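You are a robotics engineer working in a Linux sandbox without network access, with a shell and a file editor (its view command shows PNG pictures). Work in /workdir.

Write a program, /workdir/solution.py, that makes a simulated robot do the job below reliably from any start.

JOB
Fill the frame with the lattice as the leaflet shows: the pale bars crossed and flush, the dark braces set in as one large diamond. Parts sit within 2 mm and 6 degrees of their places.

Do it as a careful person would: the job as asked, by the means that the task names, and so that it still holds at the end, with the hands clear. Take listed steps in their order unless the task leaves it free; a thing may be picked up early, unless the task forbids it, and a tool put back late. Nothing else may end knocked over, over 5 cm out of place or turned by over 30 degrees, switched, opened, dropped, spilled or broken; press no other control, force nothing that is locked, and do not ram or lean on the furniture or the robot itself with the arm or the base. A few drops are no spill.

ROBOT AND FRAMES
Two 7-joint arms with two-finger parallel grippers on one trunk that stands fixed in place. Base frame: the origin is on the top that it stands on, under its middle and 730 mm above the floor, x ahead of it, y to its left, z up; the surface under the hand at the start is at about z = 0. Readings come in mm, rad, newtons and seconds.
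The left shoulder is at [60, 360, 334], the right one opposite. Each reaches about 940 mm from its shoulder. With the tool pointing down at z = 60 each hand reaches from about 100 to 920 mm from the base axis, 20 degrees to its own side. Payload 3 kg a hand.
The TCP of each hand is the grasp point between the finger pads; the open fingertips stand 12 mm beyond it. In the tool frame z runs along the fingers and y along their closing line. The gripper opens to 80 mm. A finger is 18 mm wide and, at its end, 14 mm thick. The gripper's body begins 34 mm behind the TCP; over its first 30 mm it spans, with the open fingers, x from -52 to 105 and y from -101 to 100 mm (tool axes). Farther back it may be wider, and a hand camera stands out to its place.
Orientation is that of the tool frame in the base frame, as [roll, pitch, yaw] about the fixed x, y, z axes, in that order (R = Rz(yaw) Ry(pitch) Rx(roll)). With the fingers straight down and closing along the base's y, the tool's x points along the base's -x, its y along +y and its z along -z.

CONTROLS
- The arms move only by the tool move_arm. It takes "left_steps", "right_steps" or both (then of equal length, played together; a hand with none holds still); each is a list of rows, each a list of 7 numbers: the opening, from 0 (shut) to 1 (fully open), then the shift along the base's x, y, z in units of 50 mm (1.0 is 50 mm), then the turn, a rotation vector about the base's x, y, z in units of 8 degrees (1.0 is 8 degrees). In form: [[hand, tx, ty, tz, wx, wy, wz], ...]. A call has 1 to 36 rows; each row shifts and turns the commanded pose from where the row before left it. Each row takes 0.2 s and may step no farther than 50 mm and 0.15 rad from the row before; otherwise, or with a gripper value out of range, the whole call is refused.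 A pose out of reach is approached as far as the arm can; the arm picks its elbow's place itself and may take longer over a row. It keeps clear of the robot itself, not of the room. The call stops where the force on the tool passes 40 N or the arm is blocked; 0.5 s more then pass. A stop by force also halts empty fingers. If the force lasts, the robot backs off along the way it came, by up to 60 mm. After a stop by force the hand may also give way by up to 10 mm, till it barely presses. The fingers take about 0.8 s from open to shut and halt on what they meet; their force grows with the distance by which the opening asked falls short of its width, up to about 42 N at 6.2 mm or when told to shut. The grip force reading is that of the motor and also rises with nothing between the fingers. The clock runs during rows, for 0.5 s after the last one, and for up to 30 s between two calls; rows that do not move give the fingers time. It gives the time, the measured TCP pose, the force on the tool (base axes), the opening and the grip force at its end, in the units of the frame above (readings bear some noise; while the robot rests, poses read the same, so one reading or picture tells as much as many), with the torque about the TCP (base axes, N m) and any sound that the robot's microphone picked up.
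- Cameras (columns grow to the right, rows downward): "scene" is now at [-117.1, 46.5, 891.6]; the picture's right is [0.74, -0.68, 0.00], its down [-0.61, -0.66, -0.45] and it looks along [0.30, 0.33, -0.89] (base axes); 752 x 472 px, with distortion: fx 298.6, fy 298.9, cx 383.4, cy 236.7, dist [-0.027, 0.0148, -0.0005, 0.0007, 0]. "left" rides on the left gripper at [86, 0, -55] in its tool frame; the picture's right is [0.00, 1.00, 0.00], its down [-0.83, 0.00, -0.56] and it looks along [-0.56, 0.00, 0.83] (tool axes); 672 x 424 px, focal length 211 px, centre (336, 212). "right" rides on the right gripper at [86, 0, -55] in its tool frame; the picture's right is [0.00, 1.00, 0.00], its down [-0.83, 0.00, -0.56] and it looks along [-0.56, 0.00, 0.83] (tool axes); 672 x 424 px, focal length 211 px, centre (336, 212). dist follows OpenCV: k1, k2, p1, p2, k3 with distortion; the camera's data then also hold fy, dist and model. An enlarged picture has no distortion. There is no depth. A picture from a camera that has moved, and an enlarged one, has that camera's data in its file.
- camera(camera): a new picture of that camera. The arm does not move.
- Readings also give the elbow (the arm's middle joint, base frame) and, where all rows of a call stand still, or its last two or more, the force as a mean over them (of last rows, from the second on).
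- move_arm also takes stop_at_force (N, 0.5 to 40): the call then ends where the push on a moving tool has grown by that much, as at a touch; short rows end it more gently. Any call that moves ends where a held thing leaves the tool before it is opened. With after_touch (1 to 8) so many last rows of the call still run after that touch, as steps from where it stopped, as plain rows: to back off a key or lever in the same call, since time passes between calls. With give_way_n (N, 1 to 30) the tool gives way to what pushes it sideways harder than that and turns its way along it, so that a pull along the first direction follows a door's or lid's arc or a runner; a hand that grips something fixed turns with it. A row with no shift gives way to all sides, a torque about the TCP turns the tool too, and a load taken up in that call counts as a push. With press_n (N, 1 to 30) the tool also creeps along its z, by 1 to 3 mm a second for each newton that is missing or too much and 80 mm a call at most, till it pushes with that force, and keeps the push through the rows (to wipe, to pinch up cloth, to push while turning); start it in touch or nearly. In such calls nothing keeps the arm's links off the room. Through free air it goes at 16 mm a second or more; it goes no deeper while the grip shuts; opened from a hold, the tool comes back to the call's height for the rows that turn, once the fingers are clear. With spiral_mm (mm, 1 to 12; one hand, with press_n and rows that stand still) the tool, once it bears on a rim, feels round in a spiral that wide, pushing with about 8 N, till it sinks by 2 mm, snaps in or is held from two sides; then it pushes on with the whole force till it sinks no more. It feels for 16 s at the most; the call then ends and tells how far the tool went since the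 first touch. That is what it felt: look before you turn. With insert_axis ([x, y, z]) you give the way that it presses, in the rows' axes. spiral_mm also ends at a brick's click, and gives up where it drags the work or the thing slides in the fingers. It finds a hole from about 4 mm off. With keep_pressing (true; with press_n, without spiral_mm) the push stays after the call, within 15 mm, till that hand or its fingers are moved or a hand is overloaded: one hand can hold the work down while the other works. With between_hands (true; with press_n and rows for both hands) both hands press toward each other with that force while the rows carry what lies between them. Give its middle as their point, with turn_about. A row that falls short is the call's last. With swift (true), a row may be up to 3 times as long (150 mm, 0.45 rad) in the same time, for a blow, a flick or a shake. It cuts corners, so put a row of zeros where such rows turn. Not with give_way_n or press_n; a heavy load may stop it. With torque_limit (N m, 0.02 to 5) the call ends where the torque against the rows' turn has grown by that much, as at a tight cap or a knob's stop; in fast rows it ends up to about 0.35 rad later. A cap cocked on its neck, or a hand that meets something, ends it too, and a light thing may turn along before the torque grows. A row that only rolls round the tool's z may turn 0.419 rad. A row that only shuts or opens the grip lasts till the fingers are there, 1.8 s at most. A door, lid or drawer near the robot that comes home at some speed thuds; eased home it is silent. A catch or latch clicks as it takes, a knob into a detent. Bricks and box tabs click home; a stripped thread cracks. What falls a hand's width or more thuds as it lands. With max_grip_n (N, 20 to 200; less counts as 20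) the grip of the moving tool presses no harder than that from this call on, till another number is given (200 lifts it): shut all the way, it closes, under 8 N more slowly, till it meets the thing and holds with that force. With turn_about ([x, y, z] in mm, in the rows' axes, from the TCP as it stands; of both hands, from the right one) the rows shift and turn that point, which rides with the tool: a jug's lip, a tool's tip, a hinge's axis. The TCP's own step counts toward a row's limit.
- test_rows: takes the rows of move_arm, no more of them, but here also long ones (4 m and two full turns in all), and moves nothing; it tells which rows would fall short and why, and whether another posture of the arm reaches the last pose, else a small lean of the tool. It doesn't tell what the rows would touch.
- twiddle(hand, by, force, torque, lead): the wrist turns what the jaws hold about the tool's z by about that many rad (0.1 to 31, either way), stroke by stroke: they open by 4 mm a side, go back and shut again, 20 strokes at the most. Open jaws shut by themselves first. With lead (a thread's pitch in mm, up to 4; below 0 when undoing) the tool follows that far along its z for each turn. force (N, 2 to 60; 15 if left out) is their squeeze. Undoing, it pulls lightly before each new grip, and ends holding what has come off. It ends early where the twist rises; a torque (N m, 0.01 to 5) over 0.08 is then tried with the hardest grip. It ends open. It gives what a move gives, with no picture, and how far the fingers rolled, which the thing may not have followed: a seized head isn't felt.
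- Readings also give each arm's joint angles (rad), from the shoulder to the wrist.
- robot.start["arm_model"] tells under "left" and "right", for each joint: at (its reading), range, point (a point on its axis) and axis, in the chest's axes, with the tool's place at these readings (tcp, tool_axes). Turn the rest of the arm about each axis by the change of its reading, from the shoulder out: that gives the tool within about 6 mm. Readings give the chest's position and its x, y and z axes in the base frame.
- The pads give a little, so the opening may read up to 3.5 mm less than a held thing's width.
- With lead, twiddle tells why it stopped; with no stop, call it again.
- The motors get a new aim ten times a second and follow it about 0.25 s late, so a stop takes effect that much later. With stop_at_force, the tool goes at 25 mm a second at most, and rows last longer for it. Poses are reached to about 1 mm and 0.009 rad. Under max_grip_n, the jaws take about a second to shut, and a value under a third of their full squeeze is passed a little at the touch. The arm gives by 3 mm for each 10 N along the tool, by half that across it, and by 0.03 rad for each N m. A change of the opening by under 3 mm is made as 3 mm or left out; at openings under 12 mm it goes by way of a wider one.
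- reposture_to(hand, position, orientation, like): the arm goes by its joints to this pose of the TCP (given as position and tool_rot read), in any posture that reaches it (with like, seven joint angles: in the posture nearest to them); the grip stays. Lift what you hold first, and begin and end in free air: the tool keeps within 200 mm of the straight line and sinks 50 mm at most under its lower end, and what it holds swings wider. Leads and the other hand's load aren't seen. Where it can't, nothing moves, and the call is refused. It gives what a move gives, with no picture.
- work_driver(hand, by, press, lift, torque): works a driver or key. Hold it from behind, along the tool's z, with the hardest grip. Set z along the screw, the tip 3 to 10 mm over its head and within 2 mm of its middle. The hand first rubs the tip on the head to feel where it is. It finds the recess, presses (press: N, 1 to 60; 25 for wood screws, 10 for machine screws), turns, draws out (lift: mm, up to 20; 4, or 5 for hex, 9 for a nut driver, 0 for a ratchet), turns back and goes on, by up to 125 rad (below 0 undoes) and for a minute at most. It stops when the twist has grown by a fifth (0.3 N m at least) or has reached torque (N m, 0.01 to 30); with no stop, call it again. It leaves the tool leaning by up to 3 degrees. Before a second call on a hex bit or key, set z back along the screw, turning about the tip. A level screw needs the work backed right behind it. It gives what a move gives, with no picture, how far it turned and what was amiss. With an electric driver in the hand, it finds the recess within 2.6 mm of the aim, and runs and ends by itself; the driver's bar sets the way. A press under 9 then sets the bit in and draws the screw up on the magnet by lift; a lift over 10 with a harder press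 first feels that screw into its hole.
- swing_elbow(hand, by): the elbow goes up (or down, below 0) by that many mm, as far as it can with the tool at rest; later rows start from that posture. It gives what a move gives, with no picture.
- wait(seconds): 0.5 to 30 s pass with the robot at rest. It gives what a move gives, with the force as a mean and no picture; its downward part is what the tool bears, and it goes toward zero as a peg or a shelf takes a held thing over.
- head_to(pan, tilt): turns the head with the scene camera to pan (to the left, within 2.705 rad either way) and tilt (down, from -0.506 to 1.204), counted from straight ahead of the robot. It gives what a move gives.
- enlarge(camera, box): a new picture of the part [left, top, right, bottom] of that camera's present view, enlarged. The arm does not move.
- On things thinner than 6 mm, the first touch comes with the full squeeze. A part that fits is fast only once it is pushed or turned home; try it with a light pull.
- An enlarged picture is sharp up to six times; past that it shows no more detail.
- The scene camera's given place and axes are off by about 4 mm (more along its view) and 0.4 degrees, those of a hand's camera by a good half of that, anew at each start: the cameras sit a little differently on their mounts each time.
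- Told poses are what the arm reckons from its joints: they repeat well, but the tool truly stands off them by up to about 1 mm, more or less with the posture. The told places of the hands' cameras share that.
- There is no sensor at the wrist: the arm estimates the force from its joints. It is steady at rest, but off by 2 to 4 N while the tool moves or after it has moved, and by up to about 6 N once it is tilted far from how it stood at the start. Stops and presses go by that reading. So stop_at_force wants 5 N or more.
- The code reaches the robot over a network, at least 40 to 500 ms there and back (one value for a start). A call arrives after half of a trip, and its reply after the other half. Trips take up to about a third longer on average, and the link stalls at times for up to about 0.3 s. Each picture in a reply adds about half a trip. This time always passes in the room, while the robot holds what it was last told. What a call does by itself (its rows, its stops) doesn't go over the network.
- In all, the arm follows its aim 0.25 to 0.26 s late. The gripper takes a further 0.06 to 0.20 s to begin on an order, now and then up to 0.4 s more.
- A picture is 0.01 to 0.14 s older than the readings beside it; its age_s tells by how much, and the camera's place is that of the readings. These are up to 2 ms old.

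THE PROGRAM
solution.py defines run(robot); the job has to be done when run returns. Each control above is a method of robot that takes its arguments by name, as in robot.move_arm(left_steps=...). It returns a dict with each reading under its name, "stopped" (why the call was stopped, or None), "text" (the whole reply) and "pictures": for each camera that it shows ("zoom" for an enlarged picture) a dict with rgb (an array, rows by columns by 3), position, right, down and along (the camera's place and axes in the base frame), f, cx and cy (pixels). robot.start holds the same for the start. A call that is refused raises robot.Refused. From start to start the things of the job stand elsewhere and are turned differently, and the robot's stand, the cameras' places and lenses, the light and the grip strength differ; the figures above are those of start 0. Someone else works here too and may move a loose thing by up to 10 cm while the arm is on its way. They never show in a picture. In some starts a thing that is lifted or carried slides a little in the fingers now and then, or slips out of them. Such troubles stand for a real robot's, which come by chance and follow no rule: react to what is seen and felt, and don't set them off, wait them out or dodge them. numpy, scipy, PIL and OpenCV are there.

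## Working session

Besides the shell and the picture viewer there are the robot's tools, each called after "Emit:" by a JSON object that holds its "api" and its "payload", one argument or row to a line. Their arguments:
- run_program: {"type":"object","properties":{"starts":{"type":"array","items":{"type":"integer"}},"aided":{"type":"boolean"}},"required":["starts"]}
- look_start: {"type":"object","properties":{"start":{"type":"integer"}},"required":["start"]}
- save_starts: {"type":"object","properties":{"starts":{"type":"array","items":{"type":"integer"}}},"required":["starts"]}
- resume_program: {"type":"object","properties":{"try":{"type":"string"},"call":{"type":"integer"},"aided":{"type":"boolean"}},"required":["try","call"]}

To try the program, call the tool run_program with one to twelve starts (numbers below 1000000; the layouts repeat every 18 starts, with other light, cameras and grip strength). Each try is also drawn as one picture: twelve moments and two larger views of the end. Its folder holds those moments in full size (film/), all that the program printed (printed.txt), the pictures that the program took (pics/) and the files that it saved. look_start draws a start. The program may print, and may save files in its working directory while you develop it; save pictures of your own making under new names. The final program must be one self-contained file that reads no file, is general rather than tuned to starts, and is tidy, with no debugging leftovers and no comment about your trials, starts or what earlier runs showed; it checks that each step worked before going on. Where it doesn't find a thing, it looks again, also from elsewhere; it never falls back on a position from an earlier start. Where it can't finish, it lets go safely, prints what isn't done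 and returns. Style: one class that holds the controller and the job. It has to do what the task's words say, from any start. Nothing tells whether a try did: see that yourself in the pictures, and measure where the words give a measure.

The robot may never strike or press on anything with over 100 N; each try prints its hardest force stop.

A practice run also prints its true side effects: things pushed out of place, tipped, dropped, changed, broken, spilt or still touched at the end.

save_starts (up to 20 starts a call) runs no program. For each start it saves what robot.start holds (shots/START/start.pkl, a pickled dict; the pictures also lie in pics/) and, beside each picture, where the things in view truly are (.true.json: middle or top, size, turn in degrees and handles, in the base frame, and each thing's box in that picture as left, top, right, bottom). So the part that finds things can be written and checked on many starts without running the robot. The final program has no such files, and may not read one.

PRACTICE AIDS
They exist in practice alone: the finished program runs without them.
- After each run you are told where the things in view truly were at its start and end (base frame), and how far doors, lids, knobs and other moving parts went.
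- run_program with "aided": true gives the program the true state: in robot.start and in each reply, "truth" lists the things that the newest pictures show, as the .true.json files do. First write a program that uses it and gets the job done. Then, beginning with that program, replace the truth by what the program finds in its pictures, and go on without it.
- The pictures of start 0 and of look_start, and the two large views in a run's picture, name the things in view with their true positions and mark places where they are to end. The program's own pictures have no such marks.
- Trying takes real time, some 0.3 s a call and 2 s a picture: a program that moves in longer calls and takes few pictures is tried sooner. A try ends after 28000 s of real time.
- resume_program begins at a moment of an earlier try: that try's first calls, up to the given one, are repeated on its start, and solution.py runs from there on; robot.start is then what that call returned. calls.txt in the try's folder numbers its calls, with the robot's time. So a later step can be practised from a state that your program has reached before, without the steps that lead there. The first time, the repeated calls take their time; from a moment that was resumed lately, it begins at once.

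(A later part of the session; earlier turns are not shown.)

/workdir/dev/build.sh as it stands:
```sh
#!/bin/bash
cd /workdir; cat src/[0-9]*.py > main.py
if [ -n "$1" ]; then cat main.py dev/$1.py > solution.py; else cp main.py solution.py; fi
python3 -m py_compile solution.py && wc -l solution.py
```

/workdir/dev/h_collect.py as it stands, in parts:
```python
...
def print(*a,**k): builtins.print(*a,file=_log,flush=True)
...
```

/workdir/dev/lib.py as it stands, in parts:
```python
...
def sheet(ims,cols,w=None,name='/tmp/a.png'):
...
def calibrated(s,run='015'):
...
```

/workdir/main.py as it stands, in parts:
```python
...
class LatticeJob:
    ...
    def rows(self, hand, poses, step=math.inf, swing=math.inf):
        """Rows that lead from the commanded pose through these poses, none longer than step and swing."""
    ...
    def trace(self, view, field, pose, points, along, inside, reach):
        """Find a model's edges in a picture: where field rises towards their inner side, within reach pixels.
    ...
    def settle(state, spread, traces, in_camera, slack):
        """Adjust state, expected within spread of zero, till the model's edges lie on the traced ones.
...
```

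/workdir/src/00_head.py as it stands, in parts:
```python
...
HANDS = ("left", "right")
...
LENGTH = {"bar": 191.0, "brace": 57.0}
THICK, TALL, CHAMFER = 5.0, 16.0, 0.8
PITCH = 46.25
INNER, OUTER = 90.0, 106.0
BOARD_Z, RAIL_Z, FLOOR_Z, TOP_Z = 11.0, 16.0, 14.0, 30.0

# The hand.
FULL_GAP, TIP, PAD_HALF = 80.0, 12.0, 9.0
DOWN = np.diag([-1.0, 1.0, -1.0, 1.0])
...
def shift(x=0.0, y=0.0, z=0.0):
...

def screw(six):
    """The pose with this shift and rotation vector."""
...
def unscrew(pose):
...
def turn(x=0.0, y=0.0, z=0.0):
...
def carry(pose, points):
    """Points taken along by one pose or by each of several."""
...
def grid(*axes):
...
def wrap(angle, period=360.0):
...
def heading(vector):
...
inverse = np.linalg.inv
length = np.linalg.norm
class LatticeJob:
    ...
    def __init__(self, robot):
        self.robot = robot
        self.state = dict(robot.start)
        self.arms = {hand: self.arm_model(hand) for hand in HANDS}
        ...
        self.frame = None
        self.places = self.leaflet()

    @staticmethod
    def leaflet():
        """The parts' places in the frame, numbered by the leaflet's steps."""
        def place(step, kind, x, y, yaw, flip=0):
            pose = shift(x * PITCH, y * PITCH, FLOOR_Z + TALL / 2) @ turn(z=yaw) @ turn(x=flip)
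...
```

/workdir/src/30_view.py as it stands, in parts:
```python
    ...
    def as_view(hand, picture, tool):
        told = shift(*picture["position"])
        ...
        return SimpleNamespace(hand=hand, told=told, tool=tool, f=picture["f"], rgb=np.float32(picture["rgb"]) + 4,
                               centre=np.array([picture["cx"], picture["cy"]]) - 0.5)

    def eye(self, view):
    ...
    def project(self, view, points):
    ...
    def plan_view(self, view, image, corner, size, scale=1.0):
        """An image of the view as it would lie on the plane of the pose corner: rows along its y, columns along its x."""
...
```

View /tmp/a.png

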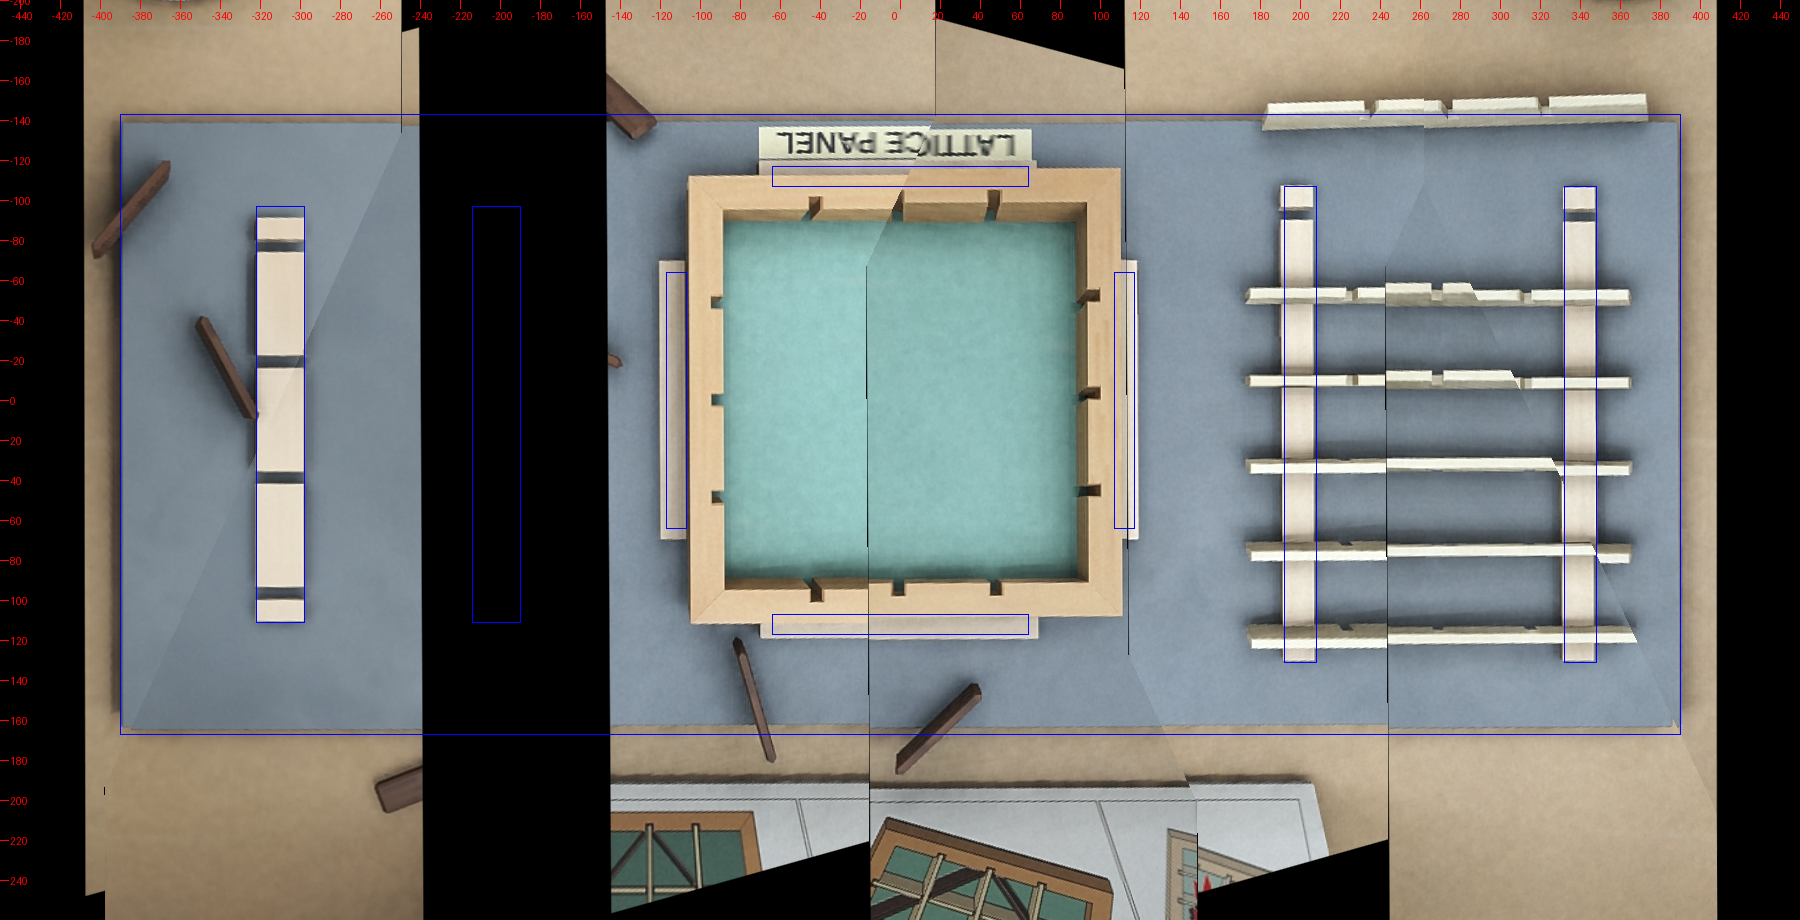

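```bash
cd /workdir; python3 - <<'E'
s=open('/workdir/src/00_head.py').read()
s=s.replace("""
# The hand.""","""# The board and what is fixed on it, as seen from the frame's middle: x from, x to, y from, y to, top.
BOARD = (-143, 167, -390, 390, BOARD_Z)
FITTINGS = [(-107, 131, 191, 209, RAIL_Z), (-107, 131, 331, 349, RAIL_Z), (-95, 112, -214, -190, RAIL_Z),
            (-95, 112, -322, -298, RAIL_Z), (-119, 119, -69, 69, RAIL_Z), (-69, 69, -119, 119, RAIL_Z),
            (-140, -119, -69, 69, BOARD_Z)]
BENCH_HALF = 545.0  # farther to the side than this, the bench belongs to other kits
LEAFLET_SLOPE, LEAFLET_Z = 2.05, 270.0
MAP_CORNER, MAP_SIZE = np.array([-100.0, -1100.0]), (1100, 2200)

# The hand.""")
s=s.replace("""        self.places = self.leaflet()
""","""        self.places = self.leaflet()
        self.tint = {}
        self.parts = []
        self.leaflet_foot = None
        self.ground = np.zeros(MAP_SIZE[::-1], np.float32)
""")
open('/workdir/src/00_head.py','w').write(s)
E
cat > src/45_parts.py <<'E'
    # -------------------------------------------------------------- finding parts

    def region(self, view, pose, corners, margin=0):
        """The pixels that a convex body with these corners covers."""
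        mask = np.zeros(view.rgb.shape[:2], np.uint8)
        points = carry(pose, corners)
        if carry(inverse(self.eye(view)), points)[:, 2].min() > 5:
            hull = np.int32(cv2.convexHull(np.float32(self.project(view, points))).round())
            cv2.polylines(cv2.fillConvexPoly(mask, hull, 1), [hull], True, 1, 2 * margin + 1)
        return mask > 0

    def learn_tint(self, view):
        """Take the grey board, which is the bluest thing round the frame, as this camera's colour reference."""
        logs = np.log(cv2.GaussianBlur(view.rgb, (0, 0), 1.5))
        ring = [self.region(view, self.frame, grid((-130, 160), ys, [BOARD_Z])) for ys in ((-185, -130), (130, 170))]
        board = logs[ring[0] | ring[1]]
        blue = board[:, 2] - board[:, 0]
        self.tint[view.hand] = np.median(board[blue >= np.percentile(blue, 40)], axis=0)

    def colours(self, view, blur=0.8):
        """Redness, blueness and brightness of a picture, as logarithms relative to the board's."""
        red, green, blue = cv2.split(np.log(cv2.GaussianBlur(view.rgb, (0, 0), blur)) - self.tint[view.hand])
        return red - green, blue - green, green

    def likeness(self, view, kind):
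        """From 0 to 1, how much each pixel looks like a brace, or like the lit face of a bar."""
        if kind not in view.likeness:
            red, blue, bright = self.colours(view)
            if kind == "brace":
                score = np.minimum(20 * (red + blue) + 8 * red - 3 * bright - 4.4, 25 * (red - 0.12))
            else:
                score = np.minimum.reduce([20 * (bright - 0.27), 80 * (0.175 - red), 60 * (red - 0.02)])
            view.likeness[kind] = 0.5 + 0.5 * np.tanh(score / 2)
        return view.likeness[kind]

    @staticmethod
    def corners(kind):
        half, side, top = LENGTH[kind] / 2, THICK / 2, TALL / 2
        if kind == "bar":
            return grid((-half, half), (-side, side), (-top, top))
        return np.concatenate([np.r_[grid((1.4 * cut - half, half - 1.4 * cut), [0], (-z, z)),
                                     grid((side - half, half - side), (cut - side, side - cut), (-z, z))]
                               for z, cut in ((top - CHAMFER, 0), (top, CHAMFER))])

    def outline(self, view, kind, pose):
        """Points round a brace as the view sees it, or round a bar's upper face, with their edges' directions."""
        corners = self.corners(kind)
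        if kind == "bar":
            up = 1 + int(abs(pose[2, 2]) > abs(pose[2, 1]))
            corners = (corners - np.sign(corners) * CHAMFER / 2)[corners[:, up] * pose[2, up] > 0]
        hull = cv2.convexHull(np.float32(self.project(view, carry(pose, corners))), returnPoints=False)[:, 0]
        points, along = [], []
        for start, end in zip(corners[hull], corners[np.roll(hull, 1)]):
            size = length(end - start)
            count = int(np.clip(size / 0.8, 1, max(6, size / 2.5)))
            points += [start + (end - start) * (k + 1) / (count + 1) for k in range(count)]
            along += [(end - start) / size] * count
        points = np.array(points)
        return points, np.array(along), (corners.mean(axis=0) - points) * 0.1

    def fit_part(self, kind, pose, views, spread, reaches=(6, 3, 1.5, 1), shown=None):
        """A part's pose refined in these views, and the share of its outline that they bear out.

        The reaches are in mm; shown(points) may leave out the points that fingers hide.
        """
        state, share = np.zeros(6), 0.0
        for reach in reaches:
            now, found = pose @ screw(state), []
            for view in views:
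                scale = view.f / max(carry(inverse(self.eye(view)), now[None, :3, 3])[0, 2], 40.0)
                edges = self.outline(view, kind, now)
                if shown is not None:
                    edges = [rows[shown(edges[0])] for rows in edges]
                seen = self.trace(view, self.likeness(view, kind), now, *edges, max(2, round(reach * scale)))
                seen.trust, seen.scale = np.clip(seen.steep / 0.06 - 0.5, 0, 1), np.full(len(seen.steep), scale)
                found += [seen] * (len(seen.points) > 8)
            if not found:
                return pose, 0.0
            trust, scale = (np.concatenate([getattr(seen, name) for seen in found]) for name in ("trust", "scale"))
            state, miss = self.settle(state, spread, found, lambda s, v: inverse(self.eye(v)) @ pose @ screw(s),
                                      max(2.0, reach * scale.mean()))
            share = np.mean(trust * (np.abs(miss) < 0.6 + 0.6 * scale))
        return pose @ screw(state), share

    def resting(self, kind, x, y, yaw, flat):
        """How a part comes to rest here, on its edge or flat: level, or ramped up over a step."""
        along = np.linspace(-0.48, 0.48, 41) * LENGTH[kind]
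        line = shift(x, y) @ turn(z=yaw)
        heights = self.heights(self.ground, carry(line, grid(along, [0], [0])))
        before, after = along[:20, None], along[None, 21:]
        slopes = (heights[None, 21:] - heights[:20, None]) / (after - before)
        levels = heights[:20, None] - slopes * before
        best = np.unravel_index(np.argmax(levels - 0.01 * np.abs(slopes)), levels.shape)
        ramp = turn(y=-math.degrees(math.atan(slopes[best])))
        return line @ shift(z=levels[best]) @ ramp @ shift(z=(THICK if flat else TALL) / 2) @ turn(x=90 * flat)

    def notches_up(self, pose, views):
        """The bar's pose with z towards its notched edge."""
        flat = abs(pose[2, 1]) > abs(pose[2, 2])
        up = pose if flat or pose[2, 2] > 0 else pose @ turn(x=180)
        along = (np.array([-PITCH, 0, PITCH])[:, None] + [-9, -7, -1.2, 0, 1.2, 7, 9]).ravel()

        def dip(view, y, z):
            at = np.float32(self.project(view, carry(up, grid(along, [y], [z]))))[None]
            bright = cv2.remap(self.colours(view)[2], at[..., 0], at[..., 1], cv2.INTER_LINEAR, borderValue=math.nan)
            bright = bright.reshape(3, 7)
            return bright[:, [0, 1, 5, 6]].mean(axis=1) - bright[:, 2:5].mean(axis=1)

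        face = math.copysign(THICK / 2, up[2, 1])
        dips = np.concatenate([dip(view, face, 4.5) - dip(view, face, -4.5) if flat else dip(view, 0, TALL / 2) - 0.05
                               for view in views])
        dips = dips[np.isfinite(dips)]
        return up if len(dips) == 0 or np.median(dips) > 0 else up @ turn(x=180)

    def evidence(self, views, kind, corner, size, scale):
        """A plan of the bench: how well all views agree on this kind's colour, at the height where they agree best."""
        images = []
        for view in views:
            clear = np.ones(view.rgb.shape[:2], bool)
            if kind == "bar":
                for x0, x1, y0, y1, top in FITTINGS:
                    clear &= ~self.region(view, self.frame, grid((x0, x1), (y0, y1), (BOARD_Z, top)), 2)
                clear |= self.region(view, self.frame, grid((-OUTER, OUTER), (-OUTER, OUTER), [TOP_Z]))
            for place in self.places:
                if place.done and place.kind == kind:
                    clear &= ~self.region(view, self.frame @ place.pose, self.corners(kind), 2)
            images.append(cv2.blur(np.float32(np.dstack([self.likeness(view, kind) * clear, clear])), (2, 2)))
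        best = np.zeros(size[::-1], np.float32)
        for height in (4, 9, 14, 20, 26, 34, 44):
            total = sum(self.plan_view(view, image, corner @ shift(z=height), size, scale)
                        for view, image in zip(views, images))
            best = np.maximum(best, total[..., 0] / np.maximum(total[..., 1], 1.2))
        cells = carry(corner, grid(range(size[1]), range(size[0]), [0])[:, [1, 0, 2]] * scale)
        return best * (self.heights(self.ground, cells) < 2 * TOP_Z - 28).reshape(best.shape)

    @staticmethod
    def best_stripe(plan, stripe):
        """The middle, direction and fullness of the fullest stripe of this length in a plan."""
        side = int(math.hypot(*plan.shape)) + 2
        best = (0.0, None, None)
        for angle in np.arange(0, 180, 170 / stripe):
            spin = cv2.getRotationMatrix2D((plan.shape[1] / 2, plan.shape[0] / 2), angle, 1)
            spin[:, 2] += (side - np.array(plan.shape[::-1])) / 2
            _, fullness, _, at = cv2.minMaxLoc(cv2.blur(cv2.warpAffine(plan, spin, (side, side)), (stripe, 1)))
            if fullness > best[0]:
                best = (fullness, cv2.invertAffineTransform(spin) @ [*at, 1], angle)
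        return best

    def find_parts(self, views, kind):
        """All loose parts of one kind that the views show."""
        corner, size, scale = self.frame @ shift(-250, -500), (250, 500), 2.0
        plan = self.evidence(views, kind, corner, size, scale)
        plan = 0.6 * plan + 0.4 * cv2.GaussianBlur(plan, (0, 0), 2.0)
        found = []
        for _ in range(14):
            fullness, at, angle = self.best_stripe(plan, int(LENGTH[kind] / scale))
            if fullness < 0.3:
                break
            guess = corner @ shift(*at * scale) @ turn(z=angle)
            starts = [self.resting(kind, *(guess @ shift(y=aside))[:2, 3], heading(guess[:2, 0]), flat)
                      for flat in (False, True) for aside in (0, -4, 4)]
            pose, share = max((self.fit_part(kind, start, views, (8, 5, 5, 5, 6, 6)) for start in starts),
                              key=lambda fit: fit[1])
            self.note(kind, fullness, unscrew(guess), pose, share)
            if share > 0.45 and not any(self.overlap(kind, pose, other.pose) for other in found):
                found.append(SimpleNamespace(kind=kind, pose=self.notches_up(pose, views) if kind == "bar" else pose))
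                guess = pose
            width = 4 + (TALL if abs(guess[2, 1]) > 0.7 else THICK) / 2
            flat = shift(*guess[:2, 3]) @ turn(z=heading(guess[:2, 0]))
            box = carry(inverse(corner) @ flat, grid(np.array([-0.55, 0.55]) * LENGTH[kind], (-width, width), [0]))
            cv2.fillConvexPoly(plan, np.int32((box[[0, 1, 3, 2], :2] / scale).round()), 0)
        return found

    @staticmethod
    def overlap(kind, pose, other):
        """Whether two poses are findings of one and the same part."""
        offset = inverse(pose) @ other
        return abs(offset[0, 3]) < LENGTH[kind] * 0.6 and length(offset[1:3, 3]) < 8 and abs(offset[0, 0]) > 0.95

    def find_leaflets(self, views):
        """For each line across the bench, how far beyond the frame's middle the bare table ends."""
        corner, size = self.frame @ shift(BOARD[1] + 6, -700), (130, 1400)
        votes = np.zeros(size[::-1] + (2,), np.float32)
        for view in views:
            red, blue, _ = self.colours(view, 1.0)
            other = np.hypot(red - 0.22, blue + 0.28) > 0.1
            votes += self.plan_view(view, np.float32(np.dstack([other, np.ones_like(other)])), corner, size)
        taken = np.uint8(votes[..., 0] >= 0.5 * votes[..., 1])
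        taken = cv2.morphologyEx(taken, cv2.MORPH_CLOSE, np.ones((5, 5), np.uint8))
        taken = cv2.morphologyEx(taken, cv2.MORPH_OPEN, np.ones((41, 25), np.uint8), borderValue=0)
        foot = np.where(taken.any(axis=1), taken.argmax(axis=1), size[0])
        self.leaflet_foot = BOARD[1] + 6 + ndimage.minimum_filter1d(ndimage.median_filter(foot, 61), 15)

    def note(self, *values):
        pass

E
cat > src/50_map.py <<'E'
    # ------------------------------------------------------- what is in the way

    @staticmethod
    def heights(raster, points):
        cell = np.clip(np.rint(points[..., :2] - MAP_CORNER).astype(int), 0, np.array(MAP_SIZE) - 1)
        return raster[cell[..., 1], cell[..., 0]]

    @staticmethod
    def stamp(raster, points, top):
        """Raise a height map to top over the outline of these points."""
        hull = cv2.convexHull(np.int32(np.rint(points[:, :2] - MAP_CORNER)))
        x, y, width, height = cv2.boundingRect(hull)
        patch = raster[max(y, 0):y + height, max(x, 0):x + width]
        mask = cv2.fillConvexPoly(np.zeros(patch.shape, np.uint8), hull - [max(x, 0), max(y, 0)], 1)
        np.maximum(patch, mask * top, out=patch, casting="unsafe")

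    def draw_ground(self):
        """The height map of everything but the loose parts, at a pixel a millimetre."""
        y, x = np.mgrid[:MAP_SIZE[1], :MAP_SIZE[0]].astype(np.float32) + MAP_CORNER[::-1, None, None]
        into = inverse(self.frame)
        ahead, aside = (into[k, 0] * x + into[k, 1] * y + into[k, 3] for k in (0, 1))
        foot = self.leaflet_foot[np.clip(aside + 700, 0, len(self.leaflet_foot) - 1).astype(int)]
        ground = np.where(ahead >= foot, np.minimum((ahead - foot) * LEAFLET_SLOPE + 4, LEAFLET_Z), 0)
        ground[np.abs(aside) > BENCH_HALF] = LEAFLET_Z
        for arm in self.arms.values():
            ground[np.hypot(x - arm.base[0], y - arm.base[1]) < 78] = LEAFLET_Z
        for x0, x1, y0, y1, top in [BOARD, *FITTINGS, (-OUTER, OUTER, -OUTER, OUTER, TOP_Z)]:
            ground[(ahead >= x0) & (ahead <= x1) & (aside >= y0) & (aside <= y1)] = top
        ground[np.maximum(np.abs(ahead), np.abs(aside)) < INNER] = FLOOR_Z
        self.ground = np.float32(ground)
        for place in self.places:
            if place.done:
                self.stamp(self.ground, carry(self.frame @ place.pose, self.corners(place.kind)), TOP_Z)

E
sed -i 's/centre=np.array(\[picture\["cx"\], picture\["cy"\]\]) - 0.5)/centre=np.array([picture["cx"], picture["cy"]]) - 0.5, likeness={})/' src/30_view.py
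cat >> dev/lib.py <<'E'
def draw(J,v,parts,rgb=None):
    im=np.uint8((v.rgb if rgb is None else rgb).clip(0,255)).copy()
    for kind,pose in parts:
        try: P=J.project(v,carry(pose,J.outline(v,kind,pose)[0]))
        except Exception: continue
        for u,w in P.round().astype(int):
            if 0<=u<im.shape[1] and 0<=w<im.shape[0]: im[w,u]=(255,0,0) if kind=='bar' else (0,255,0)
    return im
def desc(p):
    return np.r_[p[:3,3],heading(p[:2,0]),math.degrees(math.asin(p[2,0])),math.degrees(math.atan2(p[2,1],p[2,2]))].round(1)
E
dev/build.sh; cat > dev/t_survey.py <<'E'
exec(open('/workdir/dev/lib.py').read())
V=len(sys.argv)>1
for s in [int(a) for a in sys.argv[1:]] or (0,1,2,5,7,11,14,15,16):
    J,D,T=calibrated(s)
    for h in HANDS: J.learn_tint([d['view'] for d in D if d['hand']==h and d['tag']=='cal'][1])
    S=[d['view'] for d in D if d['tag']=='sur']
    t0=time.time(); J.find_leaflets(S+[D[0]['view']]); J.draw_ground(); t1=time.time()
    notes=[]; J.note=lambda *a:notes.append(a)
    P=J.find_parts(S,'bar')+J.find_parts(S,'brace')
    print(s,'n',[sum(p.kind==k for p in P) for k in LENGTH],'t',round(t1-t0,1),round(time.time()-t1,1),'foot',(J.leaflet_foot[100:1300:75]+J.frame[0,3]).astype(int))
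    for k,f,g,p,sh in notes:
        tt=min([t for t in T if k in t['name']],key=lambda t:length(t['centre']-p[:3,3]))
        e=p[:3,3]-tt['centre']; ey=wrap(heading(p[:2,0])-tt['yaw'],180)
        mine=[q for q in P if length(q.pose[:3,3]-p[:3,3])<1e-6]
        if mine: p=mine[0].pose
        tilt=math.degrees(math.acos(p[2,2])); et=tilt-tt['tilt'] if k=='bar' and not 60<tilt<120 else abs(90-tilt)-abs(90-tt['tilt'])
        if V or not mine or length(e)>1.8 or abs(ey)>1.5 or abs(et)>4 or sh<0.6: print('   ',k,'OK ' if mine else 'rej',round(f,2),round(sh,2),desc(p),'err',e.round(1),round(ey,1),round(et),'tilt',tt['tilt'])
    if V: sheet([draw(J,v,[(p.kind,p.pose) for p in P]) for v in S],3)
E
python3 dev/t_survey.py
```

```text
657 solution.py
0 n [6, 8] t 0.4 6.8 foot [543 646 646 646 646 646 545 545 545 545 545 586 646 646 646 646]
    bar OK  0.65 0.91 [290.2 670.   18.8  90.1  -0.2   8.3] err [-1.8 -0.  -0.2] 0.1 8 tilt 0
    bar OK  0.65 0.92 [332.6 670.1  18.9  90.1  -0.3   5.6] err [-1.4  0.1 -0.1] 0.1 6 tilt 0
    bar rej 0.53 0.93 [201.3 612.2  18.9  46.   -0.    0.6] err [-0.7  0.2 -0.1] -0.0 1 tilt 0
    bar rej 0.44 0.82 [207.9 618.6  19.2  46.1  -0.2  -0.8] err [5.9 6.6 0.2] 0.1 1 tilt 0
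    bar rej 0.42 0.27 [547.  515.1  24.4  87.7  -4.3  84.7] err [  87.  -154.9    5.4] -2.3 -85 tilt 180
    bar rej 0.38 0.06 [143.8 381.7   9.1  79.1   1.9  -0.3] err [ -58.2 -230.3   -9.9] 33.1 2 tilt 0
    bar rej 0.36 0.32 [538.3 520.3  14.   92.4   3.6  -7.4] err [  78.3 -149.7   -5. ] 2.4 -172 tilt 180
    bar rej 0.34 0.0 [161.8 385.9   1.5  76.   -0.7  90. ] err [ -40.2 -226.1  -17.5] 30.0 -90 tilt 0
    bar rej 0.33 0.51 [463.2 670.1  24.   89.9  -0.4 107.3] err [3.2 0.1 5. ] -0.1 -73 tilt 180
    brace rej 0.9 0.36 [512.9 145.8  17.2 118.6   5.4   2.5] err [-14.1   6.8   9.2] -4.4 70 tilt 104
    brace OK  0.86 0.82 [401.9 239.6  19.   13.8  -1.7   3.8] err [-0.1  0.6  0. ] 0.8 -4 tilt 0
    brace OK  0.6 0.83 [481.9 167.5  21.3   0.2  -1.3   1.1] err [-0.1  0.5  2.3] 0.2 -2 tilt 0
    brace rej 0.55 0.99 [335.9  23.3  18.8 171.2   0.3   2. ] err [-0.1  0.3 -0.2] 0.2 -2 tilt 0
    brace rej 0.51 0.29 [545.2 413.4  21.3  98.  -43.6 -13.9] err [ 44.2 -11.6   2.3] 85.0 -45 tilt 0
    brace rej 0.5 0.96 [500.6 425.   19.   13.5   0.1  -3.6] err [-0.4 -0.   0. ] 0.5 -4 tilt 0
    brace rej 0.48 0.99 [335.9  23.3  18.9 171.2   0.3   2. ] err [-0.1  0.3 -0.1] 0.2 -2 tilt 0
    brace rej 0.48 0.07 [504.4 126.2  11.9 101.4   5.   90.6] err [-22.6 -12.8   3.9] -21.6 -13 tilt 104
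1 n [10, 9] t 0.2 6.4 foot [492 595 595 595 595 510 508 508 509 509 509 522 595 595 595 595]
    bar OK  0.92 0.56 [503.4 454.4  15.4  96.5  10.3 162. ] err [  93.4 -165.6   -3.6] 6.5 -21 tilt 180
    bar rej 0.89 0.31 [507.6 459.   32.3  84.9  -8.6  78.2] err [  97.6 -161.    13.3] -5.1 -78 tilt 180
    bar OK  0.86 0.74 [509.9 369.1   7.1  89.7  -1.1 153.7] err [  99.9 -250.9  -11.9] -0.3 -26 tilt 180
    bar rej 0.82 0.76 [512.2 393.8   5.1  90.1   0.1 -32.8] err [ 102.2 -226.2  -13.9] 0.1 -147 tilt 180
    bar OK  0.8 0.84 [199.5 586.8  17.7  85.7   0.6  22.3] err [-2.5  0.8 -1.3] -0.3 22 tilt 0
    bar OK  0.75 0.81 [410.9 620.5  20.   90.4   0.7 174.9] err [0.9 0.5 1. ] 0.4 -5 tilt 180
    bar OK  0.73 0.81 [241.7 620.8  16.2  89.5   1.4   0.9] err [-0.3  0.8 -2.8] -0.5 2 tilt 0
    bar OK  0.71 0.86 [ 325.3  621.1   16.6   90.     1.2 -169.2] err [-0.7  1.1 -2.4] -0.0 -11 tilt 180
    bar OK  0.67 0.83 [284.6 620.8  17.1  90.    0.8  -1.5] err [ 0.6  0.8 -1.9] -0.0 2 tilt 0
    bar OK  0.61 0.73 [510.7 239.    9.6  91.8   3.3 -69.7] err [ 100.7 -381.    -9.4] 1.8 -70 tilt 180
    bar OK  0.58 0.68 [ 305.6  463.1   17.1 -179.6   -0.   128.4] err [ -20.4 -156.9   -1.9] -89.6 -52 tilt 180
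    bar rej 0.56 0.18 [132.5 324.8  22.6  42.3   2.5  89.5] err [ -69.5 -261.2    3.6] -43.7 -89 tilt 0
    bar rej 0.55 0.12 [108.7 422.3  11.5 136.   -3.8  -0.6] err [ -93.3 -163.7   -7.5] 50.0 4 tilt 0
    brace OK  0.96 1.0 [433.9  24.   19.8  58.4  -2.9  -4.4] err [0.9 0.  0.8] -0.6 -5 tilt 0
    brace OK  0.92 0.68 [474.5 253.8   5.7 100.8  -5.6  -3.9] err [ 1.5  0.8 -2.3] -0.2 -7 tilt 0
    brace OK  0.87 0.65 [473.8 366.2   2.4  92.3  -2.9  99.5] err [ 1.8  0.2 -0.6] -3.7 9 tilt 90
    brace OK  0.86 0.77 [174.  196.8  16.3  13.1   0.7   3. ] err [-1.  -0.2 -2.7] 0.1 -3 tilt 0
    brace OK  0.82 0.96 [333.1 174.9  17.6  23.4   0.7   4.1] err [ 0.1 -0.1 -1.4] 0.4 -4 tilt 0
    brace rej 0.79 0.62 [472.3 366.2   5.3  89.4  -8.7  99.2] err [0.3 0.2 2.3] -6.6 9 tilt 90
    brace rej 0.79 0.63 [473.8 254.3   7.2 102.   -2.9  -4.4] err [ 0.8  1.3 -0.8] 1.0 -5 tilt 0
    brace rej 0.75 1.0 [433.9  24.   19.7  58.5  -2.6  -4.5] err [ 0.9 -0.   0.7] -0.5 -5 tilt 0
    brace rej 0.74 1.0 [433.8  24.   19.9  58.4  -2.9  -4.4] err [ 0.8 -0.   0.9] -0.6 -5 tilt 0
    brace rej 0.54 0.52 [472.2 252.4  11.7  99.6  -3.9  -0.2] err [-0.8 -0.6  3.7] -1.4 -4 tilt 0
    brace OK  0.52 0.55 [463.6 360.6  19.1  91.   -1.7  -0.1] err [-8.4 -5.4 16.1] -5.0 88 tilt 90
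2 n [8, 9] t 0.2 6.3 foot [545 645 645 645 645 531 532 535 539 541 544 645 645 645 645 645]
    bar rej 0.8 0.97 [178.9 343.4   4.6  96.1   0.6  89.5] err [ 0.9 -0.6  1.6] -0.9 0 tilt 90
    bar OK  0.74 0.65 [545.3  98.8   2.7  88.    0.1 122.1] err [  85.3 -171.2  -16.3] -2.0 -58 tilt 180
    bar rej 0.67 0.46 [185.2 337.8  -1.1  96.3   0.1  -1.7] err [ 7.2 -6.2 -4.1] -0.7 -88 tilt 90
    bar rej 0.57 0.92 [543.9  98.5   3.7  87.6  -0.8 -20.8] err [  83.9 -171.5  -15.3] -2.4 -159 tilt 180
    bar OK  0.55 0.73 [ 535.8 -129.6    7.    87.2   -1.  -170.4] err [ 234.8 -256.6  -12. ] 86.2 170 tilt 0
    bar rej 0.52 0.08 [ 133.  -327.7   11.2  111.4    0.3   -0.7] err [-168.  -454.7   -7.8] -69.6 1 tilt 0
    bar rej 0.44 0.64 [ 533.6 -128.8    4.8   87.9    0.1  -11.6] err [ 232.6 -255.8  -14.2] 86.9 12 tilt 0
    bar rej 0.43 0.45 [ 543.  -129.8   12.1   86.9   -1.4   90.2] err [ 242.  -256.8   -6.9] 85.9 -90 tilt 0
    brace OK  0.9 0.86 [ 491.6 -115.4   18.7  117.1    2.2   -3.5] err [ 0.6  0.6 -0.3] 1.1 -4 tilt 0
    brace rej 0.86 0.99 [ 227.3 -216.1   18.9  119.4   -0.4    2.3] err [ 0.3 -0.1 -0.1] 0.4 -2 tilt 0
    brace rej 0.84 0.99 [ 227.4 -216.1   19.   119.4   -0.4    2.4] err [ 0.4 -0.1  0. ] 0.4 -2 tilt 0
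    brace rej 0.57 0.87 [ 491.4 -115.1   18.8  116.8    1.5   -3.6] err [ 0.4  0.9 -0.2] 0.8 -4 tilt 0
    brace rej 0.55 0.86 [ 491.7 -115.5   18.6  117.1    2.2   -3.5] err [ 0.7  0.5 -0.4] 1.1 -4 tilt 0
    brace rej 0.55 0.99 [ 487.2 -384.2   19.3   13.8   -0.7   -2.1] err [0.2 0.8 0.3] -0.2 -2 tilt 0
    brace OK  0.54 0.66 [551.4   6.   25.6  82.1  16.1 -34. ] err [ 60.4 122.    6.6] -33.9 -37 tilt 0
5 n [8, 8] t 0.3 7.5 foot [545 645 645 645 645 645 565 549 548 548 547 547 592 645 645 645]
    bar OK  0.84 0.92 [228.1 245.4  20.2 104.6   0.6  12.5] err [ 0.1 -0.6  1.2] -0.4 12 tilt 0
    bar rej 0.74 0.84 [225.6 253.   20.2 104.5   0.9  15.4] err [-2.4  7.   1.2] -0.5 15 tilt 0
    bar OK  0.73 0.99 [461.1 169.4  19.3  90.    0.3 174.2] err [ 1.1 -0.6  0.3] 0.0 -6 tilt 180
    bar OK  0.71 0.83 [548.7  90.8   2.1  90.3   0.2 156.5] err [ 88.7 -79.2 -16.9] 0.3 -24 tilt 180
    bar OK  0.7 0.93 [292.  169.7  19.2  89.9   0.1   4.4] err [ 0.  -0.3  0.2] -0.1 4 tilt 0
    bar rej 0.64 0.87 [549.1  90.8   1.4  90.4  -0.1 -24. ] err [ 89.1 -79.2 -17.6] 0.4 -156 tilt 180
    bar rej 0.64 0.92 [228.1 245.4  20.3 104.6   0.6  12.9] err [ 0.1 -0.6  1.3] -0.4 13 tilt 0
    bar rej 0.61 0.4 [550.2  90.9  21.2  87.1  -5.3  80.1] err [ 90.2 -79.1   2.2] -2.9 -80 tilt 180
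    bar rej 0.6 0.06 [ 132.9 -320.6   10.3  108.     0.7   -0.4] err [-159.1 -490.6   -8.7] 18.0 1 tilt 0
    bar rej 0.58 0.0 [125.7 408.4 196.3 114.4  64.6   0. ] err [-102.3  162.4  177.3] 9.4 -65 tilt 0
    bar OK  0.53 0.69 [ 551.  -137.6    4.6   89.3   -1.1 -174.7] err [  91.  -307.6  -14.4] -0.7 -5 tilt 180
    brace OK  0.97 0.94 [ 219.3 -326.3   21.   128.1   -3.4    1.7] err [0.3 0.7 2. ] 1.1 -4 tilt 0
    brace OK  0.96 0.99 [506.  -30.4  17.2  82.   -0.   -4.3] err [ 1.  -0.4 -1.8] 0.0 -4 tilt 0
    brace OK  0.95 0.71 [ 518.8 -193.7    7.3   96.9    1.2   -5.5] err [ 0.8 -0.7 -0.7] -0.1 -6 tilt 0
    brace OK  0.95 0.99 [ 529.3 -475.1    2.2   68.5    0.2   95.2] err [-0.7  0.9 -0.8] -0.5 5 tilt 90
    brace rej 0.89 0.94 [ 219.2 -326.4   20.7  127.5   -2.5    1.7] err [0.2 0.6 1.7] 0.5 -3 tilt 0
    brace OK  0.88 0.97 [ 348.3 -367.    20.5  143.7    0.9   -0.5] err [-0.7  1.   1.5] -0.3 -1 tilt 0
    brace rej 0.87 0.73 [ 518.4 -193.7    7.8   96.4    0.5   -5.6] err [ 0.4 -0.7 -0.2] -0.6 -6 tilt 0
    brace rej 0.86 0.98 [ 529.4 -475.1    2.    67.2   -1.7   94.9] err [-0.6  0.9 -1. ] -1.8 5 tilt 90
    brace rej 0.84 0.96 [ 219.3 -326.4   20.9  127.6   -2.6    1.7] err [0.3 0.6 1.9] 0.6 -3 tilt 0
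    brace OK  0.84 0.85 [ 349.6 -246.3   22.4  156.    -1.5   -3.9] err [ 0.6 -0.3  3.4] -1.0 -4 tilt 0
    brace rej 0.79 0.99 [506.  -30.4  17.1  82.   -0.   -4.3] err [ 1.  -0.4 -1.9] 0.0 -4 tilt 0
    brace rej 0.77 0.99 [505.9 -30.4  17.3  82.    0.   -4.4] err [ 0.9 -0.4 -1.7] 0.0 -4 tilt 0
7 n [9, 8] t 0.3 7.7 foot [545 647 647 647 647 553 549 545 542 538 534 582 647 647 647 647]
    bar OK  0.98 0.94 [179.4 516.8   9.8 105.9  -2.7 -96.9] err [ 1.4 -0.2  0.8] -0.1 -4 tilt 101
    bar rej 0.91 0.94 [179.7 516.8  10.1 105.9  -2.6  82.3] err [ 1.7 -0.2  1.1] -0.1 -3 tilt 101
    bar rej 0.78 0.5 [185.8 518.    6.5 106.1  -2.9  -2.1] err [ 7.8  1.  -2.5] 0.1 -97 tilt 101
    bar OK  0.77 0.97 [460.5 470.8  19.8  89.7  -1.1 172.7] err [0.5 0.8 0.8] -0.3 -7 tilt 180
    bar OK  0.75 0.5 [545.6 295.5  11.8  93.6   0.7  83.4] err [  85.6 -174.5   -7.2] 3.6 -83 tilt 180
    bar OK  0.7 0.9 [249.  470.7  19.4  90.5  -0.7  11.6] err [-1.   0.7  0.4] 0.5 12 tilt 0
    bar OK  0.7 0.98 [ 375.3  470.9   19.2   90.1   -1.2 -174.6] err [-0.7  0.9  0.2] 0.1 -6 tilt 180
    bar OK  0.66 0.83 [536.2 294.7   3.4  92.6  -0.9 167.1] err [  76.2 -175.3  -15.6] 2.6 -13 tilt 180
    bar rej 0.59 0.87 [538.2 289.7   2.9  93.3   0.9 -23. ] err [  78.2 -180.3  -16.1] 3.3 -157 tilt 180
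    bar rej 0.52 0.07 [151.8 364.    8.7  63.4  -2.3  -0.3] err [ -98.2 -106.   -10.3] -26.6 2 tilt 0
    bar rej 0.5 0.9 [249.  470.7  19.4  90.5  -0.7  11.3] err [-1.   0.7  0.4] 0.5 11 tilt 0
    bar OK  0.41 0.51 [ 550.3   76.1    5.1   92.3   -1.1 -170.6] err [  90.3 -393.9  -13.9] 2.3 -9 tilt 180
    brace OK  0.96 0.78 [195.1  -9.9   7.8  89.1   0.5  20.9] err [-1.9  1.1 -0.2] -1.9 -21 tilt 0
    brace OK  0.94 0.88 [ 238.5 -208.    10.    58.6   11.7   91.5] err [1.5 1.  1. ] -0.4 -6 tilt 97
    brace rej 0.9 0.78 [195.4 -10.2   8.4  90.9  -1.6  20.4] err [-1.6  0.8  0.4] -0.1 -20 tilt 0
    brace rej 0.83 0.99 [498.5  96.8  18.4  89.8  -0.5  -3.8] err [ 0.5  0.8 -0.6] -0.2 -4 tilt 0
    brace rej 0.81 0.99 [498.6  96.8  18.3  89.7  -0.6  -3.8] err [ 0.6  0.8 -0.7] -0.3 -4 tilt 0
    brace rej 0.76 0.97 [465.7  50.6  18.3 107.1   0.9  -3.4] err [ 0.7  0.6 -0.7] 0.1 -3 tilt 0
    brace rej 0.75 1.0 [ 238.6 -121.3   19.1  100.8    0.4    0.8] err [0.6 0.7 0.1] -0.2 -1 tilt 0
    brace rej 0.74 1.0 [ 238.6 -121.3   19.   100.8    0.4    0.8] err [0.6 0.7 0. ] -0.2 -1 tilt 0
11 n [6, 9] t 0.3 7.6 foot [547 646 646 646 646 576 546 546 546 545 545 569 646 646 646 646]
    bar rej 0.7 0.96 [186.7 293.9  11.1  73.    3.2  79.6] err [ 0.7 -0.1  1.1] 0.0 -2 tilt 102
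    bar OK  0.67 0.92 [291.1 270.3  19.3  90.1  -0.2   6.6] err [-0.9  0.3  0.3] 0.1 7 tilt 0
    bar rej 0.58 0.53 [191.4 292.6   6.4  73.    3.2  -1.2] err [ 5.4 -1.4 -3.6] 0.0 -99 tilt 102
    bar rej 0.43 0.29 [556.  117.2  10.4  89.7  -0.7  83.8] err [  96.  -152.8   -8.6] -0.3 -84 tilt 180
    bar rej 0.43 0.09 [ 131.  -326.8    9.4  116.9    0.4   -0.3] err [-161.  -596.8   -9.6] 26.9 1 tilt 0
    bar rej 0.39 0.07 [133.6 388.4   8.9 115.2  -0.9  -0.2] err [-52.4  94.4  -1.1] 42.2 -101 tilt 102
    bar rej 0.39 1.0 [459.9 270.4  19.3  90.2   0.3  -1. ] err [-0.1  0.4  0.3] 0.2 -179 tilt 180
    bar rej 0.38 0.31 [543.3 115.    5.4  89.1  -1.3  -6.4] err [  83.3 -155.   -13.6] -0.9 -173 tilt 180
    bar rej 0.35 1.0 [459.8 270.4  19.3  90.2   0.3  -0.3] err [-0.2  0.4  0.3] 0.2 -180 tilt 180
    brace OK  0.97 0.99 [503.6 -67.4  17.7  69.6  -0.7  -5.3] err [ 0.6  0.6 -1.3] -0.4 -5 tilt 0
    brace OK  0.89 0.94 [ 248.2 -387.    20.1   39.7    6.6    1.7] err [1.2 1.  1.1] -1.3 -7 tilt 0
    brace rej 0.86 0.99 [503.5 -67.4  18.   69.8  -0.4  -5.4] err [ 0.5  0.6 -1. ] -0.2 -5 tilt 0
    brace rej 0.86 0.84 [ 525.  -202.1    4.3  102.3   11.    91.1] err [-0.  -2.1  1.3] 6.3 1 tilt 90
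    brace OK  0.81 0.91 [ 323.7 -402.2   16.7   95.4   17.4   -2.9] err [0.7 0.8 1.7] 0.4 -2 tilt 16
    brace rej 0.78 0.99 [504.  -67.5  17.1  68.9  -2.3  -5.1] err [ 1.   0.5 -1.9] -1.1 -6 tilt 0
    brace rej 0.7 0.35 [ 514.1 -195.9   16.5   96.     6.6   -2.9] err [-10.9   4.1  13.5] -0.0 83 tilt 90
    brace OK  0.65 0.64 [552.2  25.2  32.3  87.7  18.1 130.9] err [49.2 93.2 13.3] 17.7 -52 tilt 0
    brace rej 0.64 0.95 [ 407.2 -385.4   21.6    5.7    1.9    1.1] err [0.2 0.6 2.6] 0.7 -2 tilt 0
14 n [7, 10] t 0.4 7.5 foot [549 645 645 645 645 573 545 545 544 544 544 591 645 645 645 645]
    bar OK  0.88 0.89 [200.2 276.6  21.   90.6   1.2  16.3] err [-0.8 -2.4  2. ] -1.4 16 tilt 0
    bar rej 0.76 0.89 [200.1 276.6  20.9  90.5   1.2  16.8] err [-0.9 -2.4  1.9] -1.5 17 tilt 0
    bar OK  0.76 0.87 [459.8 266.2  20.8  91.2   4.3 176. ] err [-0.2 -3.8  1.8] 1.2 -6 tilt 180
    bar OK  0.75 0.9 [ 417.5  266.4   20.6   90.4    3.8 -179.5] err [-0.5 -3.6  1.6] 0.4 -4 tilt 180
    bar OK  0.74 0.65 [544.8 113.6   2.7  89.1  -1.  166.1] err [  84.8 -156.4  -16.3] -0.9 -14 tilt 180
    bar OK  0.73 0.9 [ 375.8  267.1   20.3   89.7    2.7 -179.7] err [-0.2 -2.9  1.3] -0.3 -3 tilt 180
    bar OK  0.72 0.85 [291.8 267.   20.7  88.9   2.6   6.2] err [-0.2 -3.   1.7] -1.1 7 tilt 0
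    bar OK  0.71 0.86 [333.6 267.1  20.3  89.3   2.5   4. ] err [-0.4 -2.9  1.3] -0.7 5 tilt 0
    bar rej 0.7 0.37 [552.  113.9  14.3  90.   -0.5  83.8] err [  92.  -156.1   -4.7] -0.0 -84 tilt 180
    bar rej 0.65 0.86 [200.8 276.8  21.6  90.5   1.3  15.6] err [-0.2 -2.2  2.6] -1.5 16 tilt 0
    bar rej 0.61 0.75 [544.7 113.9   4.3  88.4  -2.1 -18.7] err [  84.7 -156.1  -14.7] -1.6 -161 tilt 180
    bar rej 0.49 0.09 [147.2 375.6  12.8 126.   -2.3   0.1] err [-53.8  96.6  -6.2] 34.0 2 tilt 0
    bar rej 0.44 0.09 [ 128.7 -322.7   10.3  117.1    0.6   -0.5] err [ -72.3 -601.7   -8.7] 25.1 1 tilt 0
    bar rej 0.42 0.82 [459.8 278.   21.5  91.2   4.1  -5.8] err [-0.2  8.   2.5] 1.2 -173 tilt 180
    brace OK  0.95 0.97 [ 188.5 -145.2   10.7   41.4   13.3   77.2] err [ 0.5 -1.2  1.7] -0.6 1 tilt 101
    brace OK  0.93 0.46 [ 523.9 -226.5   17.6  116.1   11.7   -4.5] err [-15.1   7.5  14.6] 5.1 78 tilt 90
    brace rej 0.91 0.4 [ 521.8 -224.1   19.3  119.9   14.9   -6.8] err [-17.2   9.9  16.3] 8.9 74 tilt 90
    brace OK  0.82 0.98 [489.7 -74.2  20.   15.5  -4.6  -0.2] err [-1.3 -0.2  1. ] -0.5 -5 tilt 0
    brace rej 0.71 0.96 [ 248.5 -384.8   19.4  139.1    0.1    0.2] err [-0.5  0.2  0.4] 0.1 0 tilt 0
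    brace rej 0.62 0.96 [ 248.5 -384.8   19.4  139.1    0.1    0.2] err [-0.5  0.2  0.4] 0.1 0 tilt 0
    brace rej 0.61 0.9 [ 188.6 -145.4   10.7   42.4   12.8   77.8] err [ 0.6 -1.4  1.7] 0.4 1 tilt 101
    brace OK  0.57 0.61 [558.5  20.8  25.1  82.7  14.4 132.9] err [52.5  1.8  6.1] -50.3 -49 tilt 0
    brace OK  0.56 0.64 [ 491.5 -192.6   19.   153.1    1.5   -5.1] err [-3.5  1.4 -0. ] 0.1 -5 tilt 0
15 n [7, 8] t 0.4 7.2 foot [543 645 645 645 645 645 544 544 545 545 546 546 645 645 645 645]
    bar OK  0.64 0.92 [248.9 369.8  19.6  89.9   0.1   6.7] err [-1.1 -0.2  0.6] -0.1 7 tilt 0
    bar rej 0.57 0.13 [139.5 389.3   8.7  91.4  -3.1  -0.2] err [-55.5  33.3   0.7] 2.4 3 tilt 0
    bar rej 0.54 0.39 [554.1 152.5  11.   90.4   0.5  87.6] err [  94.1 -217.5   -8. ] 0.4 -88 tilt 180
    bar rej 0.54 0.91 [194.8 355.9   9.3  89.1   0.4  -0.1] err [-0.2 -0.1  1.3] 0.1 0 tilt 0
    bar OK  0.5 0.48 [543.7 155.4   4.7  90.1   0.1 168.7] err [  83.7 -214.6  -14.3] 0.1 -11 tilt 180
    bar rej 0.47 0.0 [146.  399.7   2.2  94.2  -0.7  90.1] err [-49.   43.7  -5.8] 5.2 -90 tilt 0
    bar rej 0.45 0.91 [195.  355.9   9.5  89.1   0.4  -0.6] err [-0.  -0.1  1.5] 0.1 1 tilt 0
    bar rej 0.44 0.5 [543.5 144.3   4.8  90.2   0.2 -10. ] err [  83.5 -225.7  -14.2] 0.2 -170 tilt 180
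    bar rej 0.42 0.91 [249.  369.8  19.6  89.9   0.1   6.6] err [-1.  -0.2  0.6] -0.1 7 tilt 0
    brace OK  0.96 0.98 [ 485.1 -254.8   20.6   66.7   -1.3   -4. ] err [-0.9  1.2  1.6] -0.3 -4 tilt 0
    brace OK  0.95 0.85 [ 531.8 -173.1    5.3   49.3   -4.1   94.2] err [-2.2  0.9  2.3] -2.7 4 tilt 90
    brace OK  0.92 0.9 [491.4  94.8  19.4  60.8  -2.4  -4.3] err [-0.6 -0.2  0.4] -1.2 -5 tilt 0
    brace OK  0.9 1.0 [ 309.8 -261.9   21.1   62.6    3.9    0.3] err [-0.2  0.1  2.1] -0.4 -4 tilt 0
    brace rej 0.9 0.85 [188.4  39.6   8.   81.7   2.2   3. ] err [-0.6 -0.4 -0. ] -1.3 -4 tilt 0
    brace rej 0.86 0.95 [ 177.3 -233.4    2.9  112.5   -1.1   86.2] err [-0.7 -0.4 -0.1] 1.5 4 tilt 90
    brace rej 0.85 0.98 [ 485.1 -254.8   20.6   66.7   -1.3   -4. ] err [-0.9  1.2  1.6] -0.3 -4 tilt 0
    brace rej 0.82 0.98 [ 485.1 -254.8   20.6   66.6   -1.3   -4. ] err [-0.9  1.2  1.6] -0.4 -4 tilt 0
    brace rej 0.79 0.83 [ 531.5 -173.3    5.2   50.    -2.6   93.3] err [-2.5  0.7  2.2] -2.0 3 tilt 90
    brace rej 0.78 0.84 [189.7  39.5   9.5  82.4   1.    0.9] err [ 0.7 -0.5  1.5] -0.6 -1 tilt 0
16 n [9, 8] t 0.3 6.7 foot [549 645 645 645 645 556 551 546 542 537 533 586 645 645 645 645]
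    bar OK  0.95 0.96 [177.3 470.9   9.2  68.7   3.6 -92.5] err [0.3 0.9 0.2] -0.3 -6 tilt 99
    bar rej 0.87 0.58 [169.1 443.8   9.7  68.4   3.9  86.9] err [ -7.9 -26.2   0.7] -0.6 -6 tilt 99
    bar OK  0.77 0.96 [460.8 471.   19.7  89.8  -1.  172.7] err [0.8 1.  0.7] -0.2 -7 tilt 180
    bar rej 0.76 0.37 [164.1 400.9   9.7  73.9  -3.5  -1.1] err [-12.9 -69.1   0.7] 4.9 -95 tilt 99
    bar OK  0.72 0.89 [248.6 470.7  19.4  90.3  -0.1  17.7] err [-1.4  0.7  0.4] 0.3 18 tilt 0
    bar OK  0.7 0.99 [ 375.5  470.9   19.    90.2   -0.9 -174.9] err [-0.5  0.9  0. ] 0.2 -5 tilt 180
    bar OK  0.65 0.46 [552.  196.2  10.9  93.7   0.5 -92.1] err [  92.  -273.8   -8.1] 3.7 -88 tilt 180
    bar OK  0.58 0.66 [542.  205.5   4.   94.1   1.6 165.1] err [  82.  -264.5  -15. ] 4.1 -15 tilt 180
    bar rej 0.55 0.86 [250.2 470.8  19.6  90.3  -0.    6.7] err [0.2 0.8 0.6] 0.3 7 tilt 0
    bar OK  0.55 0.93 [552.   59.1   3.9  92.9   0.  154.5] err [  92.  -410.9  -15.1] 2.9 -26 tilt 180
    bar rej 0.52 0.64 [540.8 217.3   4.6  93.4   0.2 -13.7] err [  80.8 -252.7  -14.4] 3.4 -166 tilt 180
    bar rej 0.45 0.93 [551.8  59.1   3.6  92.7  -0.1 -24.7] err [  91.8 -410.9  -15.4] 2.7 -155 tilt 180
    brace OK  0.96 0.96 [ 470.9 -166.5   17.2   85.     0.7   -2. ] err [ 1.9  0.5 -1.8] -0.0 -2 tilt 0
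    brace OK  0.95 0.98 [483.1 142.5  18.8  92.6  -0.4  -4.4] err [ 1.1  0.5 -0.2] -0.4 -4 tilt 0
    brace OK  0.92 0.72 [190.5 174.3   4.7  98.6  -2.7  79. ] err [1.5 0.3 1.7] 2.6 11 tilt 90
    brace rej 0.89 0.95 [227.  -67.5  18.6  83.8   1.2   3.6] err [ 1.   0.5 -0.4] -1.2 -4 tilt 0
    brace rej 0.85 0.7 [190.4 174.1   4.2  98.   -1.8  81.5] err [1.4 0.1 1.2] 2.0 8 tilt 90
    brace rej 0.76 0.96 [226.9 -67.4  18.5  83.7   1.3   3.5] err [ 0.9  0.6 -0.5] -1.3 -4 tilt 0
    brace rej 0.73 0.96 [ 470.8 -166.5   17.3   84.9    0.6   -2. ] err [ 1.8  0.5 -1.7] -0.1 -2 tilt 0
    brace rej 0.7 0.98 [483.1 142.5  18.8  92.5  -0.5  -4.4] err [ 1.1  0.5 -0.2] -0.5 -4 tilt 0
    brace rej 0.68 0.98 [483.  142.5  18.9  92.5  -0.7  -4.4] err [ 1.   0.5 -0.1] -0.5 -4 tilt 0
```

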